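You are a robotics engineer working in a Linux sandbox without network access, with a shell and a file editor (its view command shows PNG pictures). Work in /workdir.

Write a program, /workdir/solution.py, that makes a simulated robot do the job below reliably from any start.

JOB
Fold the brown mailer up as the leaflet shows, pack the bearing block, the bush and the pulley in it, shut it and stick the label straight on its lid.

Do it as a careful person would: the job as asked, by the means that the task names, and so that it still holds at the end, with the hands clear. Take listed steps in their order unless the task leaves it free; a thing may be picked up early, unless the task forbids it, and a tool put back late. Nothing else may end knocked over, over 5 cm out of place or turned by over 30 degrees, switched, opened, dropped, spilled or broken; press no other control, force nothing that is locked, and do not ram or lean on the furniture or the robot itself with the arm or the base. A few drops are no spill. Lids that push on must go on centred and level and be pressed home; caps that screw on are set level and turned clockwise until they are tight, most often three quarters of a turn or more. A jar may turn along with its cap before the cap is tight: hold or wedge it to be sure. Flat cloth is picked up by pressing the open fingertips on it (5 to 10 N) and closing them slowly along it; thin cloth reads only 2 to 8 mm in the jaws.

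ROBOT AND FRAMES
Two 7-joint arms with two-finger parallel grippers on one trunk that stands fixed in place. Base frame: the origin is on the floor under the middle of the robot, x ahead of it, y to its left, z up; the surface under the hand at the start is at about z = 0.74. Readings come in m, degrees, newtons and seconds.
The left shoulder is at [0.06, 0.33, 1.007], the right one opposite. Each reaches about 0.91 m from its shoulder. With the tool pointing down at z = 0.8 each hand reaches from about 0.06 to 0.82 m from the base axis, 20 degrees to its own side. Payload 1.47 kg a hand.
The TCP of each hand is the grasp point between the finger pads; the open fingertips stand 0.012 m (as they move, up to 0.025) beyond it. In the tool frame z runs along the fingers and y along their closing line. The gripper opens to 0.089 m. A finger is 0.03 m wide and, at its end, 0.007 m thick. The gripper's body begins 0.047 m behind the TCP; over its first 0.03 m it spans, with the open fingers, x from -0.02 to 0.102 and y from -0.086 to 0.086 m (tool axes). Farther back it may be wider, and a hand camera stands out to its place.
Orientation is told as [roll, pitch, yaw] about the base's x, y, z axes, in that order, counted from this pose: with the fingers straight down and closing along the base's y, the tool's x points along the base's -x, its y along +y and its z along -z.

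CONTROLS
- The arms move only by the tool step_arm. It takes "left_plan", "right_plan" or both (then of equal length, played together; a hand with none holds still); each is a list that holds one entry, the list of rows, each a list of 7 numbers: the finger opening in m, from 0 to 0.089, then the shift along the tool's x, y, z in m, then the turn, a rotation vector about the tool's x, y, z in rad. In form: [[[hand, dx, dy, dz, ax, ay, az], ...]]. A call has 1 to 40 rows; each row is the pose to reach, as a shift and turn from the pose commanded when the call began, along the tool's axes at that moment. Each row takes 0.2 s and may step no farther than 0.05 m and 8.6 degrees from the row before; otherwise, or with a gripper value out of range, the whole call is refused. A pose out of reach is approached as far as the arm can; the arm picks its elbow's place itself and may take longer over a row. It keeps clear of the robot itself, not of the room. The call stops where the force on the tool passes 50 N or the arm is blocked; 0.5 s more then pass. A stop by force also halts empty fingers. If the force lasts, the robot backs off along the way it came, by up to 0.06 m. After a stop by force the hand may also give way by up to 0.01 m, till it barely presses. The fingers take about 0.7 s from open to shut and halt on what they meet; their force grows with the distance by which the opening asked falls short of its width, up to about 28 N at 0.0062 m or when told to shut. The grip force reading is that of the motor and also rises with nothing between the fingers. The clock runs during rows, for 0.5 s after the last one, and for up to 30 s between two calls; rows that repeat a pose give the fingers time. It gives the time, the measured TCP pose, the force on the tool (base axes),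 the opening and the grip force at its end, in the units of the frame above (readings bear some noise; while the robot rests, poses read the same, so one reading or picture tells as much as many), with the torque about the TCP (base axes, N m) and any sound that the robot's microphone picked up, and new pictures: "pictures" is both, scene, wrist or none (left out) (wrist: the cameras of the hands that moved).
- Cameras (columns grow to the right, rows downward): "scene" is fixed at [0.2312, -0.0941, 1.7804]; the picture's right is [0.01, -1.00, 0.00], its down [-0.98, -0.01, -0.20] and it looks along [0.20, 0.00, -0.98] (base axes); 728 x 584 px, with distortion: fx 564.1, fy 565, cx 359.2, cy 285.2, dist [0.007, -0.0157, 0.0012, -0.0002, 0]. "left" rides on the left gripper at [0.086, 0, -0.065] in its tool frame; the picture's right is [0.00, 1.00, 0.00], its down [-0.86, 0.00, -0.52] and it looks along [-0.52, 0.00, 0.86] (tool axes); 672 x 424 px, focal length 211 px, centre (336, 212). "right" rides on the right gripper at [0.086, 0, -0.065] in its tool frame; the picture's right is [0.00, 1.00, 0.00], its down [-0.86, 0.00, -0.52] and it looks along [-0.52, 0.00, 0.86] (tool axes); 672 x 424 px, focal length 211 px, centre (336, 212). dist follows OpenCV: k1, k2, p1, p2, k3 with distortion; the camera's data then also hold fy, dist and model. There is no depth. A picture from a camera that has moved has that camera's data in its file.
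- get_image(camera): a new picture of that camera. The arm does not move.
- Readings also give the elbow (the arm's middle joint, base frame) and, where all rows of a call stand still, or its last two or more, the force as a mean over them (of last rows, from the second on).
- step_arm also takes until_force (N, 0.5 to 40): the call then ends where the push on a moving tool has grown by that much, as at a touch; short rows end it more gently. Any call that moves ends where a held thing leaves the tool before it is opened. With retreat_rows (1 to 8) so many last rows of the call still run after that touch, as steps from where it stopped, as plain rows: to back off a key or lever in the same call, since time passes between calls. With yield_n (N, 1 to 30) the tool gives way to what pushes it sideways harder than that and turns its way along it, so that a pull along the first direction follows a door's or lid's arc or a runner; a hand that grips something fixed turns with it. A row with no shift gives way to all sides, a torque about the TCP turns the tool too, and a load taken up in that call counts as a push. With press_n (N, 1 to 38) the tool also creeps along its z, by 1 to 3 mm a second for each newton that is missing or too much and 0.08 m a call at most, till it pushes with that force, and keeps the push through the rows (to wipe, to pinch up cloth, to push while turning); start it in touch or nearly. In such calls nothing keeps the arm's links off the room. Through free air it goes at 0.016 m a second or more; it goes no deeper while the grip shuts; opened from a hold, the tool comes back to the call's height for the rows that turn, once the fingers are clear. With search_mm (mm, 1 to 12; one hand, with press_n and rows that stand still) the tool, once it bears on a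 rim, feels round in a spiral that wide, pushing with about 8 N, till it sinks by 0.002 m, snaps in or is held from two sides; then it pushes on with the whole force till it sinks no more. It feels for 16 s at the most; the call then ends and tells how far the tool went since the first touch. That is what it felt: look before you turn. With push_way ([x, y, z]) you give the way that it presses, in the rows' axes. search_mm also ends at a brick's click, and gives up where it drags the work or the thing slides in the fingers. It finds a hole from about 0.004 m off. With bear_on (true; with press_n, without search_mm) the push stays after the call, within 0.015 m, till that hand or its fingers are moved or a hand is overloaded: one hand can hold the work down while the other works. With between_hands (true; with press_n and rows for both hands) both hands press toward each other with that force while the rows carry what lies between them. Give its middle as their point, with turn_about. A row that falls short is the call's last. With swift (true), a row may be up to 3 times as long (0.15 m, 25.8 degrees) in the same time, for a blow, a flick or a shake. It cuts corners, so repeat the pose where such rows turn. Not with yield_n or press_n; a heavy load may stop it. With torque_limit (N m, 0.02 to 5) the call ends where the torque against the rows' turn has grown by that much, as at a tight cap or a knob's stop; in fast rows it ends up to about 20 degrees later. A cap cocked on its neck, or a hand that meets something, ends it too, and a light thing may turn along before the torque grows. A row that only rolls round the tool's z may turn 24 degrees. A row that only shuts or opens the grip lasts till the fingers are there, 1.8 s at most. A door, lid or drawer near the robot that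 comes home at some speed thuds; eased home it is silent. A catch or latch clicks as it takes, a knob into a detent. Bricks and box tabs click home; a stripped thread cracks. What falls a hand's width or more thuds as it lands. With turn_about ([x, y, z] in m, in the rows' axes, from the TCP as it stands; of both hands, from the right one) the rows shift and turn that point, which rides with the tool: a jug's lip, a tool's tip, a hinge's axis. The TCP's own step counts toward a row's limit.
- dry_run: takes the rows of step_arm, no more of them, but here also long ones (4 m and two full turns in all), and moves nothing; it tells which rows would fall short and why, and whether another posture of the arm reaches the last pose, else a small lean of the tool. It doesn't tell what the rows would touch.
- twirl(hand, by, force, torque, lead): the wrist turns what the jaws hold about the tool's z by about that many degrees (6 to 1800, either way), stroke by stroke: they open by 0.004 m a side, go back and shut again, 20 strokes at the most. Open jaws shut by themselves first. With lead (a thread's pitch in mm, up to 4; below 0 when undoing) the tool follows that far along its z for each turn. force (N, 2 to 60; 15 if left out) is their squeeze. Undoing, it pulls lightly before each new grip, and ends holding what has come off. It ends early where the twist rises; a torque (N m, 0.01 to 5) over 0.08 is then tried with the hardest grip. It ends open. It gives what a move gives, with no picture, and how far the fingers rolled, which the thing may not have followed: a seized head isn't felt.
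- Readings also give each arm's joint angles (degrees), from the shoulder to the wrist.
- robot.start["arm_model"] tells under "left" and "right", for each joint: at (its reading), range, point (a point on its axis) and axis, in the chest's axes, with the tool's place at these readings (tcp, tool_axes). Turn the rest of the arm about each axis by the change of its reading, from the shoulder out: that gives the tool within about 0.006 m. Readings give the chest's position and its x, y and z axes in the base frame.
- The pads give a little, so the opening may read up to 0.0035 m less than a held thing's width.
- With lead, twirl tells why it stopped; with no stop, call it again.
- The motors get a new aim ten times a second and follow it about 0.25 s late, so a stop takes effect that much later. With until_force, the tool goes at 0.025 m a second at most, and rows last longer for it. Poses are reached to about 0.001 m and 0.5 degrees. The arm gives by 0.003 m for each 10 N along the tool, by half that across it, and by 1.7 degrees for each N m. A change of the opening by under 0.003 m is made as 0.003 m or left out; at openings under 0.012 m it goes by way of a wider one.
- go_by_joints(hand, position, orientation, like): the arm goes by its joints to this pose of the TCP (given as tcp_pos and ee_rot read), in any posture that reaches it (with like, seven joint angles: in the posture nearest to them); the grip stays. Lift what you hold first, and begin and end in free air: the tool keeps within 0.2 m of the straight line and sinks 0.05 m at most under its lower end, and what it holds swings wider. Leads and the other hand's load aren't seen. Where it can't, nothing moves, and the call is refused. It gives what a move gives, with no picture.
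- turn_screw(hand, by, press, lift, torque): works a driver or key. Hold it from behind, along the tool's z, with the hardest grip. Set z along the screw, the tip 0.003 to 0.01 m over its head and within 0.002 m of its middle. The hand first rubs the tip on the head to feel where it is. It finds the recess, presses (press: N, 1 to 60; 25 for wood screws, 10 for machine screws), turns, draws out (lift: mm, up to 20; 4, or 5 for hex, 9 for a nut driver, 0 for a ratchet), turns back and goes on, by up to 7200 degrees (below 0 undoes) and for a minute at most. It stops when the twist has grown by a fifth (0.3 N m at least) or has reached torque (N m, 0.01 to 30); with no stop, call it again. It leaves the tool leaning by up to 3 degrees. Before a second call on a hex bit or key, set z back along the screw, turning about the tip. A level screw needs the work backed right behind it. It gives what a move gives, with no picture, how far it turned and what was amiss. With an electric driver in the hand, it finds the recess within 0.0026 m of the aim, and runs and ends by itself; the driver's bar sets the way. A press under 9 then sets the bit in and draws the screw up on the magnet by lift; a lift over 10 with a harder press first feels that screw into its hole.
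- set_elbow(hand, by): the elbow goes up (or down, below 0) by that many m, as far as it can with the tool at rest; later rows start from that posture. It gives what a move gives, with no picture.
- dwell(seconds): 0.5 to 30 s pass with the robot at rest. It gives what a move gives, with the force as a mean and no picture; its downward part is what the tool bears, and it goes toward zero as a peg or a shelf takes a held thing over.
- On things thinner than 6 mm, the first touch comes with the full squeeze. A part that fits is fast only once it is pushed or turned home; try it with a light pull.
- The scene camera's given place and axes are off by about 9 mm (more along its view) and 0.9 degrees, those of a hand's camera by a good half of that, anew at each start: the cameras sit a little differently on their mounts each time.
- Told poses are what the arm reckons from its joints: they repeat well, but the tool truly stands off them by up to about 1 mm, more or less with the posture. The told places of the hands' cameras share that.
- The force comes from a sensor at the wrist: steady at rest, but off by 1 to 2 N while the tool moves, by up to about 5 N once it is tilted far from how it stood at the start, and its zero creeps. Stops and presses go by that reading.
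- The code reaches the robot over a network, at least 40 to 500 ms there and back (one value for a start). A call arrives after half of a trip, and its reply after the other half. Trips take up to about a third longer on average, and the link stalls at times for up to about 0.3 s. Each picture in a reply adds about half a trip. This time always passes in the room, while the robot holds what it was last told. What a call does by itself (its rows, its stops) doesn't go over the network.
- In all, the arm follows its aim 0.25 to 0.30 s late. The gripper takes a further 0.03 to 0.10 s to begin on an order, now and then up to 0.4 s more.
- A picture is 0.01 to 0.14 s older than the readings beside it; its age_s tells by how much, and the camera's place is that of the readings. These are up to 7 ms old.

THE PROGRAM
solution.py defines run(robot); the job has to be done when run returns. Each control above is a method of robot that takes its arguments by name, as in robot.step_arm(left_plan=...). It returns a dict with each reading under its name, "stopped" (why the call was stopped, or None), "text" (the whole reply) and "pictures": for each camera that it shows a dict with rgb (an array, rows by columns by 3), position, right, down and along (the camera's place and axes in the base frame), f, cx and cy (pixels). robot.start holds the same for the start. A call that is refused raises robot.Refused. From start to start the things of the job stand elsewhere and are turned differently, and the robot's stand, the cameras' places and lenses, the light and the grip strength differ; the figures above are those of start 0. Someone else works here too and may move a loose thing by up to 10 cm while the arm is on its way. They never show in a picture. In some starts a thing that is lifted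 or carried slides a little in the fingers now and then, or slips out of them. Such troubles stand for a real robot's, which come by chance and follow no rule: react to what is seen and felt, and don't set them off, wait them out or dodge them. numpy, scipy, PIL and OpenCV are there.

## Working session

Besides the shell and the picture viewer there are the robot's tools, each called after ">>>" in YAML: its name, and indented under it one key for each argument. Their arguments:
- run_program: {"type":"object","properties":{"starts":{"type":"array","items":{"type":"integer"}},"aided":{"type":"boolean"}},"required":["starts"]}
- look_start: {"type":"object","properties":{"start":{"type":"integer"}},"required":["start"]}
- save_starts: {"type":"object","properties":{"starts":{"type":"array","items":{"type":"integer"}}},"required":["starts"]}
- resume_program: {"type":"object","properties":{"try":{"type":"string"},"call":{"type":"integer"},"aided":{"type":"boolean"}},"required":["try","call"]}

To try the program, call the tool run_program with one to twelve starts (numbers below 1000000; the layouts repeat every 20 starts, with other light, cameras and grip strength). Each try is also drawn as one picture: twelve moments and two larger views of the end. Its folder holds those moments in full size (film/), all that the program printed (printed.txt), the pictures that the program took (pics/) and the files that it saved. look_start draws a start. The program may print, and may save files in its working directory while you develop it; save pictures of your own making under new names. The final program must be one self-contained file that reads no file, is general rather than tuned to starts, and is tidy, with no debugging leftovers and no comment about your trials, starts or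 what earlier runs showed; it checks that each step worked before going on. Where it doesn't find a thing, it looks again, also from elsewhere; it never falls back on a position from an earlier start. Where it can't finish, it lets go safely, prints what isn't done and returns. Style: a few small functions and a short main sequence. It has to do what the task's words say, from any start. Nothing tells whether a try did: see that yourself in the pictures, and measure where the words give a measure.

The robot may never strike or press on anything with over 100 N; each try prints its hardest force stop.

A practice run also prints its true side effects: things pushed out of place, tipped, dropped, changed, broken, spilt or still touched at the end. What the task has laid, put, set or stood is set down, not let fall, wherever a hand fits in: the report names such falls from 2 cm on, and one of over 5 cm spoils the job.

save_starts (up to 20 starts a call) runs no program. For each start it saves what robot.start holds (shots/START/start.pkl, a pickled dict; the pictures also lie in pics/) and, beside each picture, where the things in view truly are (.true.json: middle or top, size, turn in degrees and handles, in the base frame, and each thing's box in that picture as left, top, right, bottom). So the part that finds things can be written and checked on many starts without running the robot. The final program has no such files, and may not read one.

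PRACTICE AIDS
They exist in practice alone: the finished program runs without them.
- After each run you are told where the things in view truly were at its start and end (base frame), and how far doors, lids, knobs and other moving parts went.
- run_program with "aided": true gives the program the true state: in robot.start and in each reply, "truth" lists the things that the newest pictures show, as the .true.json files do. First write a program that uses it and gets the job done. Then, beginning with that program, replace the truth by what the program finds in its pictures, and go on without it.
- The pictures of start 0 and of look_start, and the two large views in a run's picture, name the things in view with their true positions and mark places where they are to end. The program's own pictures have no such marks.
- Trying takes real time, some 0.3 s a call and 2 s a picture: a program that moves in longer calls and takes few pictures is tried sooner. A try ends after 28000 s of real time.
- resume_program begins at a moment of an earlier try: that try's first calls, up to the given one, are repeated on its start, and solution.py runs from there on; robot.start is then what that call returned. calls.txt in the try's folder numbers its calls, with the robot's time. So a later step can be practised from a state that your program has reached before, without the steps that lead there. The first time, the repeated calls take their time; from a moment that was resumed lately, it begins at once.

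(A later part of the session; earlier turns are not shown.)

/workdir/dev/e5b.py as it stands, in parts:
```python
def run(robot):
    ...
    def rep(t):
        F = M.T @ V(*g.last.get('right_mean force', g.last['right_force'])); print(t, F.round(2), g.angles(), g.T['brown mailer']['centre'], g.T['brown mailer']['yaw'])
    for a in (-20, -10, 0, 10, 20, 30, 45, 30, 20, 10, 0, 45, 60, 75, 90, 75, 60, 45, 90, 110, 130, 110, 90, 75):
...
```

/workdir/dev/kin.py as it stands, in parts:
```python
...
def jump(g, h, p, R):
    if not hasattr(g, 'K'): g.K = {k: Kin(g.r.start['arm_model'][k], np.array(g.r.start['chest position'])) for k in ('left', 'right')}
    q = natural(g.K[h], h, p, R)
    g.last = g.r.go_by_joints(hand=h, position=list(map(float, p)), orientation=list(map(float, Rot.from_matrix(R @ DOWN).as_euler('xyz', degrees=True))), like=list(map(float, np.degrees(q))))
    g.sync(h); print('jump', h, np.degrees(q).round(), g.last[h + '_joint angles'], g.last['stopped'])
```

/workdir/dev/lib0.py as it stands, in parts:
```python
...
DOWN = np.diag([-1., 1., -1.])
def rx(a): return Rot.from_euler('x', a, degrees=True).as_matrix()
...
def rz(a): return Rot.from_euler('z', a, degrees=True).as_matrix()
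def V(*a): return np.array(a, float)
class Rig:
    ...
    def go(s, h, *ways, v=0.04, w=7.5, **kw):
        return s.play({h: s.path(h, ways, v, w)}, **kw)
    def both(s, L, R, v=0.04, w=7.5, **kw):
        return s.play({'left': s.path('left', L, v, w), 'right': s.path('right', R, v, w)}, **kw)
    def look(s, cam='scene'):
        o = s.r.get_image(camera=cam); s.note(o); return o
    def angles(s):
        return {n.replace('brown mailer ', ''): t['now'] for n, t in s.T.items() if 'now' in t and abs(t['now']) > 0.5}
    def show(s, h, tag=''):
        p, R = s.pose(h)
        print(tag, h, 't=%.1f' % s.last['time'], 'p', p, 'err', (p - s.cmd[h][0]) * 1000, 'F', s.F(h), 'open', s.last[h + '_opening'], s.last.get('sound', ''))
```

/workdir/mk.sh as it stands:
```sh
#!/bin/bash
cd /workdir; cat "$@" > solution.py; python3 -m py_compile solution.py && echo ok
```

>>> resume_program:
  try: "015_start17"
  call: 11
  aided: true

```text
start 17: the program crashed; ended at 79 s after 25 calls; force stops 1, the hardest at 55 N; side effects: ship box is still touched; ship box front is still touched; picture: runs/018_start17/film.png
truly, at the start (base frame, m): brown mailer middle [0.473, 0.022, 0.741], turned -86.0 degrees; bearing block middle [0.496, 0.302, 0.748], turned 92.0 degrees; brown mailer inside top [0.477, 0.022, 0.743], turned -86.0 degrees; bush middle [0.608, 0.188, 0.748], turned 167.0 degrees; pulley middle [0.346, 0.29, 0.748], turned -176.0 degrees; label middle [0.515, -0.321, 0.815], turned -123.0 degrees; brown mailer left inner wall middle [0.457, 0.22, 0.741], turned to 0.0 degrees (shut 90.0, open 0.0); brown mailer right outer wall middle [0.483, -0.108, 0.741], turned to -0.0 degrees (shut 90.0, open 0.0); brown mailer left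 wall top middle [0.46, 0.186, 0.741], turned to 0.0 degrees (shut 90.0, open 0.0); brown mailer right wall top middle [0.486, -0.142, 0.741], turned to 0.0 degrees (shut 90.0, open 0.0); brown mailer right back ear middle [0.566, -0.09, 0.741], turned to 0.0 degrees (shut 90.0, open 0.0); brown mailer left front ear middle [0.38, 0.134, 0.741], turned to -0.0 degrees (shut 90.0, open 0.0); brown mailer left outer wall middle [0.463, 0.152, 0.741], turned to -0.0 degrees (shut 90.0, open 0.0); brown mailer right inner wall middle [0.489, -0.177, 0.741], turned to 0.0 degrees (shut 90.0, open 0.0); brown mailer right front ear middle [0.398, -0.103, 0.741], turned to -0.0 degrees (shut 90.0, open 0.0); brown mailer back wall middle [0.558, 0.029, 0.741], turned to -0.0 degrees (shut 90.0, open 0.0)
truly, at the end (base frame, m): brown mailer middle [0.378, 0.016, 0.742], turned -76.0 degrees; bearing block middle [0.496, 0.302, 0.748], turned 92.0 degrees; brown mailer inside top [0.382, 0.017, 0.743], turned -76.0 degrees; bush middle [0.608, 0.188, 0.748], turned 167.0 degrees; label middle [0.515, -0.321, 0.815], turned -123.0 degrees; brown mailer front wall middle [0.317, 0.001, 0.772], turned to 74.6 degrees (shut 90.0, open 0.0); brown mailer left outer wall middle [0.347, 0.142, 0.742], turned to 0.0 degrees (shut 90.0, open 0.0); brown mailer left front ear middle [0.289, 0.116, 0.771], turned to 0.0 degrees (shut 90.0, open 0.0); brown mailer right front ear middle [0.346, -0.114, 0.771], turned to 0.0 degrees (shut 90.0, open 0.0); brown mailer left wall top middle [0.339, 0.176, 0.742], turned to 0.0 degrees (shut 90.0, open 0.0); brown mailer left back ear middle [0.431, 0.151, 0.742], turned to 0.0 degrees (shut 90.0, open 0.0); brown mailer back wall middle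 [0.461, 0.036, 0.742], turned to 0.0 degrees (shut 90.0, open 0.0); brown mailer left inner wall middle [0.33, 0.209, 0.742], turned to -0.0 degrees (shut 90.0, open 0.0); brown mailer right outer wall middle [0.409, -0.111, 0.742], turned to 0.0 degrees (shut 90.0, open 0.0); brown mailer right wall top middle [0.417, -0.144, 0.742], turned to -0.1 degrees (shut 90.0, open 0.0); brown mailer left lid wing middle [0.516, 0.163, 0.742], turned to 0.0 degrees (shut 90.0, open 0.0)
truly, parts that move: brown mailer left inner wall turns from 90 (shut) to 0 (open) degrees: 0 at the start, 0 to 0 on the way, -0 at the end; brown mailer right outer wall turns from 90 (shut) to 0 (open) degrees: -0 at the start, -0 to 0.1 on the way, 0 at the end; brown mailer left wall top turns from 90 (shut) to 0 (open) degrees: 0 at the start, 0 to 0 on the way, 0 at the end; brown mailer right wall top turns from 90 (shut) to 0 (open) degrees: 0 at the start, -0.1 to 0 on the way, -0.1 at the end; brown mailer right back ear turns from 90 (shut) to 0 (open) degrees: 0 at the start, 0 to 0 on the way, 0 at the end; brown mailer left front ear turns from 90 (shut) to 0 (open) degrees: -0 at the start, -0 to -0 on the way, 0 at the end; brown mailer left outer wall turns from 90 (shut) to 0 (open) degrees: -0 at the start, -0 to 0.1 on the way, 0 at the end; brown mailer right inner wall turns from 90 (shut) to 0 (open) degrees: 0 at the start, 0 to 0.1 on the way, 0.1 at the end
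90.0
a=-10 [ 1.82 -2.14 -3.12] {'front wall': 10.8} [0.341, 0.009, 0.741] -89.0
a=0 [ 1.53 -2.42 -3.78] {'front wall': 15.3} [0.341, 0.009, 0.741] -89.0
a=10 [ 1.73 -2.83 -3.66] {'front wall': 21.2} [0.342, 0.009, 0.741] -88.0
a=20 [ 0.27 -2.15 -3.72] {'front wall': 28.5} [0.342, 0.008, 0.741] -88.0
a=30 [ 0.75 -3.04 -2.94] {'front wall': 35.1} [0.343, 0.008, 0.741] -88.0
a=45 [ 1.12 -4.45 -0.62] {'front wall': 40.8} [0.343, 0.008, 0.741] -88.0
a=30 [ 0.85 -0.15 -1.05] {'front wall': 28.3} [0.343, 0.008, 0.741] -88.0
a=20 [0.27 0.22 0.05] {'front wall': 20.0} [0.343, 0.008, 0.741] -88.0
a=10 [ 0.35 -1.05  0.78] {'front wall': 13.2} [0.343, 0.008, 0.741] -88.0
a=0 [ 0.38 -2.48  1.78] {'front wall': 4.7} [0.343, 0.008, 0.741] -88.0
a=45 [-0.51 -2.92 -1.78] {'front wall': 40.6} [0.344, 0.008, 0.741] -88.0
a=60 [ 0.61 -5.61  1.64] {'front wall': 53.8} [0.344, 0.008, 0.741] -88.0
a=75 [ 3.18 -7.04  7.63] {'front wall': 67.9} [0.344, 0.008, 0.741] -88.0
a=90 [ 0.91 -3.9   5.54] {'front wall': 83.1} [0.344, 0.008, 0.741] -88.0
a=75 [ 0.64 -2.2   1.54] {'front wall': 70.0} [0.344, 0.008, 0.741] -88.0
a=60 [ 0.17 -0.85 -0.75] {'front wall': 55.3} [0.344, 0.008, 0.741] -88.0
a=45 [ 0.13  0.15 -0.2 ] {'front wall': 41.5} [0.344, 0.008, 0.741] -88.0
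a=90 [ 0.39 -3.73  3.93] {'front wall': 82.4} [0.344, 0.008, 0.741] -88.0
a=110 [  6.77 -13.25  18.96] {'front wall': 90.7} [0.351, 0.01, 0.741] -84.0
  >> stopped in row 5 (right hand): the force on the tool passed its limit at 55 N (the readings are from after the stop); the commanded pose is now the measured one
Traceback (most recent call last):
  File "solution.py", line 133, in run
    g.go('right', *[arc(b) for b in np.linspace(a0, a, 2 + abs(a - a0) // 5)[1:]], H, H, H, pictures='wrist'); a0 = a; rep('a=%d' % a)
    ~~~~^^^^^^^^^^^^^^^^^^^^^^^^^^^^^^^^^^^^^^^^^^^^^^^^^^^^^^^^^^^^^^^^^^^^^^^^^^^^^^^^^^^^^^^^^^^^^^^^^^^^^
  File "solution.py", line 61, in go
    return s.play({h: s.path(h, ways, v, w)}, **kw)
           ~~~~~~^^^^^^^^^^^^^^^^^^^^^^^^^^^^^^^^^^
  File "solution.py", line 46, in play
    if s.last['stopped'] and 'limit' in s.last['stopped']: raise RuntimeError('force stop')
                                                           ^^^^^^^^^^^^^^^^^^^^^^^^^^^^^^^^
RuntimeError: force stop
```

```bash
cd /workdir; cat > dev/e7.py <<'E'
def run(robot):
    g = Rig(robot)
    H = (None, None)
    c = V(0.337, 0.009, 0.74); M = rz(-90); W = lambda x, y, z: c + M @ V(x, y, z) / 1000
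    YL = M @ rx(-32) @ rz(-90) @ DOWN
    HP = lambda z: (W(15, 50, z) - YL @ V(0.014, 0, 0.0235), YL, 0.06)
    def arc(a, r=52):
        tilt = np.interp(a, (0, 90), (35, 22))
        R = M @ rx(tilt) @ rz(90) @ DOWN
        pt = V(25, -52, 1.5) + rx(-a) @ V(0, -r, -1.5 - 4)
        return W(*pt) - R @ V(-0.012, 0, 0.0205), R, 0
    g.go('right', (V(0.35, -0.25, 0.95), None))
    jump(g, 'right', V(0.35, -0.25, 0.95), DOWN)
    p0 = arc(-15)
    g.both([HP(90)], [(p0[0] + V(-0.03, 0, 0.1), p0[1], 0)]); g.both([HP(12)], [(p0[0] + V(-0.03, 0, 0), p0[1], 0), p0])
    g.go('left', HP(-8), v=0.002, until_force=2)
    g.go('left', H, H, H, H, press_n=25, bear_on=True, push_way=list(map(float, YL.T @ V(0, 0, -1)))); g.show('left', 'card')
    a0 = -15
    def rep(t):
        F = M.T @ V(*g.last.get('right_mean force', g.last['right_force'])); print(t, F.round(2), g.angles(), g.T['brown mailer']['centre'][:2], g.T['brown mailer']['yaw'])
    for a in (45, 0, 90, 20, 120, 40, 140, 50, 155, 60, 155, 60, 170, 150, 130, 110, 90, 60):
        g.go('right', *[arc(b) for b in np.linspace(a0, a, 2 + abs(a - a0) // 8)[1:]], H, H, H, pictures='wrist'); a0 = a; rep('a=%d' % a)
    robot.dwell(seconds=30); g.look('right'); print(g.angles())
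E
./mk.sh dev/lib0.py dev/kin.py dev/e7.py; sed -i "s/Kin(g.r.start\['arm_model'\]\[k\], np.array(g.r.start\['chest position'\]))/Kin(pickle.load(open('\/workdir\/shots\/17\/start.pkl','rb'))['arm_model'][k], np.array(g.r.start['chest position']))/" dev/kin.py; ./mk.sh dev/lib0.py dev/kin.py dev/e7.py
```

```text
ok
ok
```

>>> resume_program:
  try: "015_start17"
  call: 11
  aided: true

```text
start 17: the program crashed; ended at 45 s after 8 calls; force stops 1, the hardest at 50 N; side effects: ship box is still touched; picture: runs/019_start17/film.png
truly, at the start (base frame, m): brown mailer middle [0.473, 0.022, 0.741], turned -86.0 degrees; bearing block middle [0.496, 0.302, 0.748], turned 92.0 degrees; brown mailer inside top [0.477, 0.022, 0.743], turned -86.0 degrees; bush middle [0.608, 0.188, 0.748], turned 167.0 degrees; pulley middle [0.346, 0.29, 0.748], turned -176.0 degrees; label middle [0.515, -0.321, 0.815], turned -123.0 degrees; brown mailer left inner wall middle [0.457, 0.22, 0.741], turned to 0.0 degrees (shut 90.0, open 0.0); brown mailer right outer wall middle [0.483, -0.108, 0.741], turned to -0.0 degrees (shut 90.0, open 0.0); brown mailer left wall top middle [0.46, 0.186, 0.741], turned to 0.0 degrees (shut 90.0, open 0.0); brown mailer right wall top middle [0.486, -0.142, 0.741], turned to 0.0 degrees (shut 90.0, open 0.0); brown mailer right back ear middle [0.566, -0.09, 0.741], turned to 0.0 degrees (shut 90.0, open 0.0); brown mailer left front ear middle [0.38, 0.134, 0.741], turned to -0.0 degrees (shut 90.0, open 0.0); brown mailer left outer wall middle [0.463, 0.152, 0.741], turned to -0.0 degrees (shut 90.0, open 0.0); brown mailer right inner wall middle [0.489, -0.177, 0.741], turned to 0.0 degrees (shut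 90.0, open 0.0); brown mailer right front ear middle [0.398, -0.103, 0.741], turned to -0.0 degrees (shut 90.0, open 0.0); brown mailer back wall middle [0.558, 0.029, 0.741], turned to -0.0 degrees (shut 90.0, open 0.0)
truly, at the end (base frame, m): brown mailer middle [0.344, 0.01, 0.741], turned -91.0 degrees; bearing block middle [0.496, 0.302, 0.748], turned 92.0 degrees; brown mailer inside top [0.348, 0.01, 0.743], turned -91.0 degrees; bush middle [0.608, 0.188, 0.748], turned 167.0 degrees; pulley middle [0.346, 0.29, 0.748], turned -176.0 degrees; label middle [0.515, -0.321, 0.815], turned -123.0 degrees; brown mailer back wall middle [0.43, 0.008, 0.741], turned to 0.0 degrees (shut 90.0, open 0.0); brown mailer front wall middle [0.259, 0.012, 0.742], turned to 0.7 degrees (shut 90.0, open 0.0); brown mailer right back ear middle [0.425, -0.111, 0.742], turned to 0.1 degrees (shut 90.0, open 0.0); brown mailer right front ear middle [0.257, -0.107, 0.742], turned to 0.1 degrees (shut 90.0, open 0.0); brown mailer right outer wall middle [0.341, -0.12, 0.742], turned to 0.2 degrees (shut 90.0, open 0.0); brown mailer lid middle [0.514, 0.006, 0.742], turned to 0.1 degrees (shut 90.0, open 0.0); brown mailer left back ear middle [0.431, 0.126, 0.742], turned to 0.3 degrees (shut 90.0, open 0.0); brown mailer right lid wing middle [0.511, -0.105, 0.742], turned to 0.1 degrees (shut 90.0, open 0.0); brown mailer right wall top middle [0.34, -0.155, 0.742], turned to -0.1 degrees (shut 90.0, open 0.0); brown mailer left outer wall middle [0.347, 0.14, 0.742], turned to 0.1 degrees (shut 90.0, open 0.0)
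truly, parts that move: brown mailer left inner wall turns from 90 (shut) to 0 (open) degrees: 0 at the start, 0 to 0 on the way, 0 at the end; brown mailer right outer wall turns from 90 (shut) to 0 (open) degrees: -0 at the start, -0 to 0.2 on the way, 0.2 at the end; brown mailer left wall top turns from 90 (shut) to 0 (open) degrees: 0 at the start, 0 to 0 on the way, 0 at the end; brown mailer right wall top turns from 90 (shut) to 0 (open) degrees: 0 at the start, -0.1 to 0 on the way, -0.1 at the end; brown mailer right back ear turns from 90 (shut) to 0 (open) degrees: 0 at the start, 0 to 0.1 on the way, 0.1 at the end; brown mailer left front ear turns from 90 (shut) to 0 (open) degrees: -0 at the start, -0 to -0 on the way, 0 at the end; brown mailer left outer wall turns from 90 (shut) to 0 (open) degrees: -0 at the start, -0 to 0.1 on the way, 0.1 at the end; brown mailer right inner wall turns from 90 (shut) to 0 (open) degrees: 0 at the start, 0 to 0.1 on the way, 0.1 at the end
jump right [  18.  -33.   -2.  150.   -1.   63. -163.] [19.7, -33.2, -3.9, 149.8, -2.3, 63.4, -162.6] None
  off {'left': (array([-0.0012, -0.0002, -0.    ]), [24.2, 35.3, 15.0, 102.3, 11.4, 69.4, 32.1]), 'right': (array([-0.0291, -0.0008,  0.0135]), [-15.0, -36.7, 110.1, 159.5, -2.7, 12.0, -79.4])} ["right hand out of reach, approached as far as the arm can: row 3 (row 3: the arm would meet the robot's body; short by 0.014 m and 0.0 degrees)", "left joints allow a turn about the tool's z of: [250.0, -160.0]", "right joints allow a turn about the tool's z of: [310.0, -140.0]"]
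card left t=43.3 p [ 0.3887 -0.0085  0.7666] err [0. 0. 0.] F [-5.4  4.9 26.3] open 0.0632 
  off {'right': (array([-0.0372, -0.0001, -0.0415]), [-15.8, -36.8, 110.5, 159.4, -2.8, 11.4, -79.6])} ["right hand out of reach, approached as far as the arm can: row 1 (row 1: the arm would meet the robot's body; short by 0.026 m and 0.0 degrees)", "right joints allow a turn about the tool's z of: [0.0, 0.0]"]
a=45 [0.6 0.3 0. ] {} [0.337, 0.009] -90.0
  >> stopped in row 3 (left hand): the force on the tool passed its limit at 50 N (the readings are from after the stop); the commanded pose is now the measured one
Traceback (most recent call last):
  File "solution.py", line 131, in run
    g.go('right', *[arc(b) for b in np.linspace(a0, a, 2 + abs(a - a0) // 8)[1:]], H, H, H, pictures='wrist'); a0 = a; rep('a=%d' % a)
    ~~~~^^^^^^^^^^^^^^^^^^^^^^^^^^^^^^^^^^^^^^^^^^^^^^^^^^^^^^^^^^^^^^^^^^^^^^^^^^^^^^^^^^^^^^^^^^^^^^^^^^^^^
  File "solution.py", line 61, in go
    return s.play({h: s.path(h, ways, v, w)}, **kw)
           ~~~~~~^^^^^^^^^^^^^^^^^^^^^^^^^^^^^^^^^^
  File "solution.py", line 46, in play
    if s.last['stopped'] and 'limit' in s.last['stopped']: raise RuntimeError('force stop')
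                                                           ^^^^^^^^^^^^^^^^^^^^^^^^^^^^^^^^
RuntimeError: force stop
```

```bash
cd /workdir; ls; ls dev runs; cat dev/lib0.py; cat dev/kin.py; cat dev/e7.py; cat mk.sh mont.py
```

```text
__pycache__
dev
geo.py
mk.sh
mont.py
pics
rect.py
runs
shots
solution.py
start0
t1.py
t2.py
tab.py
dev:
e1.py
e2.py
e3.py
e4.py
e5.py
e5b.py
e6.py
e7.py
kin.py
lib0.py

runs:
002_start9
003_start17
004_start17
005_start17
006_start17
007_start17
008_start17
009_start17
010_start17
011_start17
012_start17
013_start17
014_start17
015_start17
016_start17
017_start17
018_start17
019_start17
import numpy as np, cv2, json, pickle
from scipy.spatial.transform import Rotation as Rot
np.set_printoptions(precision=4, suppress=True, linewidth=160)
DOWN = np.diag([-1., 1., -1.])
def rx(a): return Rot.from_euler('x', a, degrees=True).as_matrix()
def ry(a): return Rot.from_euler('y', a, degrees=True).as_matrix()
def rz(a): return Rot.from_euler('z', a, degrees=True).as_matrix()
def V(*a): return np.array(a, float)
class Rig:
    def __init__(s, robot):
        s.r = robot; s.last = robot.start; s.cmd = {}; s.grip = {}; s.T = {}
        for h in ('left', 'right'):
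            s.sync(h); s.grip[h] = min(0.089, max(0, s.last[h + '_opening'])); 
            if s.grip[h] < 0.002: s.grip[h] = 0
        s.note(robot.start)
    def note(s, o):
        for t in (o.get('truth') or []) if not isinstance(o.get('truth'), dict) else o['truth'].get('things', []):
            s.T[t['name']] = t
    def pose(s, h):
        return np.array(s.last[h + '_tcp_pos']), Rot.from_euler('xyz', s.last[h + '_ee_rot'], degrees=True).as_matrix() @ DOWN
    def sync(s, h): s.cmd[h] = s.pose(h)
    def F(s, h): return np.array(s.last[h + '_force'])
    def play(s, plans, **kw):
        n = max(len(p) for p in plans.values())
        for i in range(0, n, 40):
            args = {}
            for h, pl in plans.items():
                pl = (pl + [pl[-1]] * n)[:n][i:i + 40]
                p0, R0 = s.cmd[h]
                args[h + '_plan'] = [[[float(g), *map(float, R0.T @ (p - p0)), *map(float, Rot.from_matrix(R0.T @ R).as_rotvec())] for p, R, g in pl]]
                s.cmd[h] = pl[-1][:2]; s.grip[h] = pl[-1][2]
            k = dict(kw)
            if i + 40 < n: k.pop('pictures', None)
            s.last = s.r.step_arm(**args, **k); s.note(s.last)
            extra = s.last['text'].split('chest axes')[1].split('\n')[1:]
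            extra = [e for e in extra if e.strip() and not e.startswith(('pictures', 'truth', 'stops so far'))]
            if extra and 'as much as was asked' not in extra[0]: print('  >>', ' | '.join(extra)[:300])
            off = any(np.linalg.norm(s.pose(h)[0] - s.cmd[h][0]) > 0.008 for h in plans)
            if s.last['stopped'] or 'press_n' in kw or off:
                if off and not s.last['stopped']: print('  off', {h: (s.pose(h)[0] - s.cmd[h][0], s.last[h + '_joint angles']) for h in plans}, [l for l in s.last['text'].split('\n') if not l.startswith(('left_', 'right_', 'chest', 'time'))])
                for h in plans: s.sync(h)
                if s.last['stopped'] and 'held thing left' in s.last['stopped'] and not kw.get('press_n'):
                    import re
                    r = int(re.search(r'row (\d+)', s.last['text'].split('chest axes')[1]).group(1))
                    return s.play({h: (pl + [pl[-1]] * n)[:n][i + r - 1:] for h, pl in plans.items()}, **kw)
                if s.last['stopped'] and 'limit' in s.last['stopped']: raise RuntimeError('force stop')
                if s.last['stopped'] or off: break
        return s.last
    def path(s, h, ways, v=0.04, w=7.5):
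        p0, R0 = s.cmd[h]; g0 = s.grip[h]; out = []
        for wy in ways:
            p, R = wy[0], wy[1]; g = wy[2] if len(wy) > 2 else g0
            p = p0 if p is None else np.array(p, float); R = R0 if R is None else R
            rv = Rot.from_matrix(R0.T @ R).as_rotvec()
            n = max(1, int(np.ceil(max(np.linalg.norm(p - p0) / v, np.degrees(np.linalg.norm(rv)) / w) - 1e-6)))
            for i in range(1, n + 1):
                out.append((p0 + (p - p0) * i / n, R0 @ Rot.from_rotvec(rv * i / n).as_matrix(), g))
            p0, R0, g0 = p, R, g
        return out
    def go(s, h, *ways, v=0.04, w=7.5, **kw):
        return s.play({h: s.path(h, ways, v, w)}, **kw)
    def both(s, L, R, v=0.04, w=7.5, **kw):
        return s.play({'left': s.path('left', L, v, w), 'right': s.path('right', R, v, w)}, **kw)
    def look(s, cam='scene'):
        o = s.r.get_image(camera=cam); s.note(o); return o
    def angles(s):
        return {n.replace('brown mailer ', ''): t['now'] for n, t in s.T.items() if 'now' in t and abs(t['now']) > 0.5}
    def show(s, h, tag=''):
        p, R = s.pose(h)
        print(tag, h, 't=%.1f' % s.last['time'], 'p', p, 'err', (p - s.cmd[h][0]) * 1000, 'F', s.F(h), 'open', s.last[h + '_opening'], s.last.get('sound', ''))
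class Kin:
    def __init__(s, model, chest):
        s.q0 = np.radians(model['at']); s.lim = np.radians(model['range'])
        s.pt = np.array(model['point']) + chest
        s.ax = np.array(model['axis']); s.ax /= np.linalg.norm(s.ax, axis=1)[:, None]
        s.p0 = np.array(model['tcp']) + chest
        s.R0 = Rot.from_matrix(np.array(model['tool_axes']).T).as_matrix()
    def fk(s, q):
        R = np.eye(3); t = np.zeros(3); P = []; A = []
        for i in range(7):
            P.append(R @ s.pt[i] + t); A.append(R @ s.ax[i])
            Ri = cv2.Rodrigues(s.ax[i] * (q[i] - s.q0[i]))[0]
            t = t + R @ (s.pt[i] - Ri @ s.pt[i]); R = R @ Ri
        return R @ s.p0 + t, R @ s.R0, np.array(P), np.array(A)
    def ik(s, p, R, q, it=60):
        q = np.array(q, float)
        for _ in range(it):
            pc, Rc, P, A = s.fk(q)
            e = np.r_[p - pc, 0.3 * cv2.Rodrigues(R @ Rc.T)[0].ravel()]
            if np.linalg.norm(e) < 2e-4: return q
            J = np.vstack([np.cross(A, pc - P).T, 0.3 * A.T])
            dq = J.T @ np.linalg.solve(J @ J.T + 1e-4 * np.eye(6), e)
            q = np.clip(q + dq * min(1, 0.4 / np.abs(dq).max()), s.lim[:, 0], s.lim[:, 1])
        return None
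def natural(K, h, p, R, swing=0.0):
    sg = -1 if h == 'left' else 1
    w = p - R[:, 2] * 0.25 - K.pt[0]
    best = None
    for j7 in (-150, -90, 0, 90, 150):
        q = K.ik(p, R, np.r_[sg * (np.arctan2(w[1], w[0])), np.radians([10, 0, 100, 0, 70, j7])], 100)
        if q is not None:
            cost = q[2] ** 2 + q[4] ** 2 + 0.05 * q[6] ** 2
            if best is None or cost < best[0]: best = cost, q
def jump(g, h, p, R):
    if not hasattr(g, 'K'): g.K = {k: Kin(pickle.load(open('/workdir/shots/17/start.pkl','rb'))['arm_model'][k], np.array(g.r.start['chest position'])) for k in ('left', 'right')}
    q = natural(g.K[h], h, p, R)
    g.last = g.r.go_by_joints(hand=h, position=list(map(float, p)), orientation=list(map(float, Rot.from_matrix(R @ DOWN).as_euler('xyz', degrees=True))), like=list(map(float, np.degrees(q))))
    g.sync(h); print('jump', h, np.degrees(q).round(), g.last[h + '_joint angles'], g.last['stopped'])
def run(robot):
    g = Rig(robot)
    H = (None, None)
    c = V(0.337, 0.009, 0.74); M = rz(-90); W = lambda x, y, z: c + M @ V(x, y, z) / 1000
    YL = M @ rx(-32) @ rz(-90) @ DOWN
    HP = lambda z: (W(15, 50, z) - YL @ V(0.014, 0, 0.0235), YL, 0.06)
    def arc(a, r=52):
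        tilt = np.interp(a, (0, 90), (35, 22))
        R = M @ rx(tilt) @ rz(90) @ DOWN
        pt = V(25, -52, 1.5) + rx(-a) @ V(0, -r, -1.5 - 4)
        return W(*pt) - R @ V(-0.012, 0, 0.0205), R, 0
    g.go('right', (V(0.35, -0.25, 0.95), None))
    jump(g, 'right', V(0.35, -0.25, 0.95), DOWN)
    p0 = arc(-15)
    g.both([HP(90)], [(p0[0] + V(-0.03, 0, 0.1), p0[1], 0)]); g.both([HP(12)], [(p0[0] + V(-0.03, 0, 0), p0[1], 0), p0])
    g.go('left', HP(-8), v=0.002, until_force=2)
    g.go('left', H, H, H, H, press_n=25, bear_on=True, push_way=list(map(float, YL.T @ V(0, 0, -1)))); g.show('left', 'card')
    a0 = -15
    def rep(t):
        F = M.T @ V(*g.last.get('right_mean force', g.last['right_force'])); print(t, F.round(2), g.angles(), g.T['brown mailer']['centre'][:2], g.T['brown mailer']['yaw'])
    for a in (45, 0, 90, 20, 120, 40, 140, 50, 155, 60, 155, 60, 170, 150, 130, 110, 90, 60):
        g.go('right', *[arc(b) for b in np.linspace(a0, a, 2 + abs(a - a0) // 8)[1:]], H, H, H, pictures='wrist'); a0 = a; rep('a=%d' % a)
    robot.dwell(seconds=30); g.look('right'); print(g.angles())
#!/bin/bash
cd /workdir; cat "$@" > solution.py; python3 -m py_compile solution.py && echo ok
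import sys,glob
from PIL import Image
# usage: mont.py cols scale files...
cols=int(sys.argv[1]); sc=float(sys.argv[2]); ims=[]
for f in sys.argv[3:]:
    box=None
    if ':' in f: f,b=f.split(':'); box=tuple(map(int,b.split(',')))
    for ff in sorted(glob.glob(f)):
        im=Image.open(ff).convert('RGB')
        if box: im=im.crop(box)
        ims.append(im.resize((int(im.width*sc),int(im.height*sc)),Image.LANCZOS))
w=max(i.width for i in ims); h=max(i.height for i in ims)
W=Image.new('RGB',(w*cols,h*((len(ims)+cols-1)//cols)))
for i,im in enumerate(ims): W.paste(im,((i%cols)*w,(i//cols)*h))
W.save('/workdir/pics/a.png'); print(W.size,len(ims))
```

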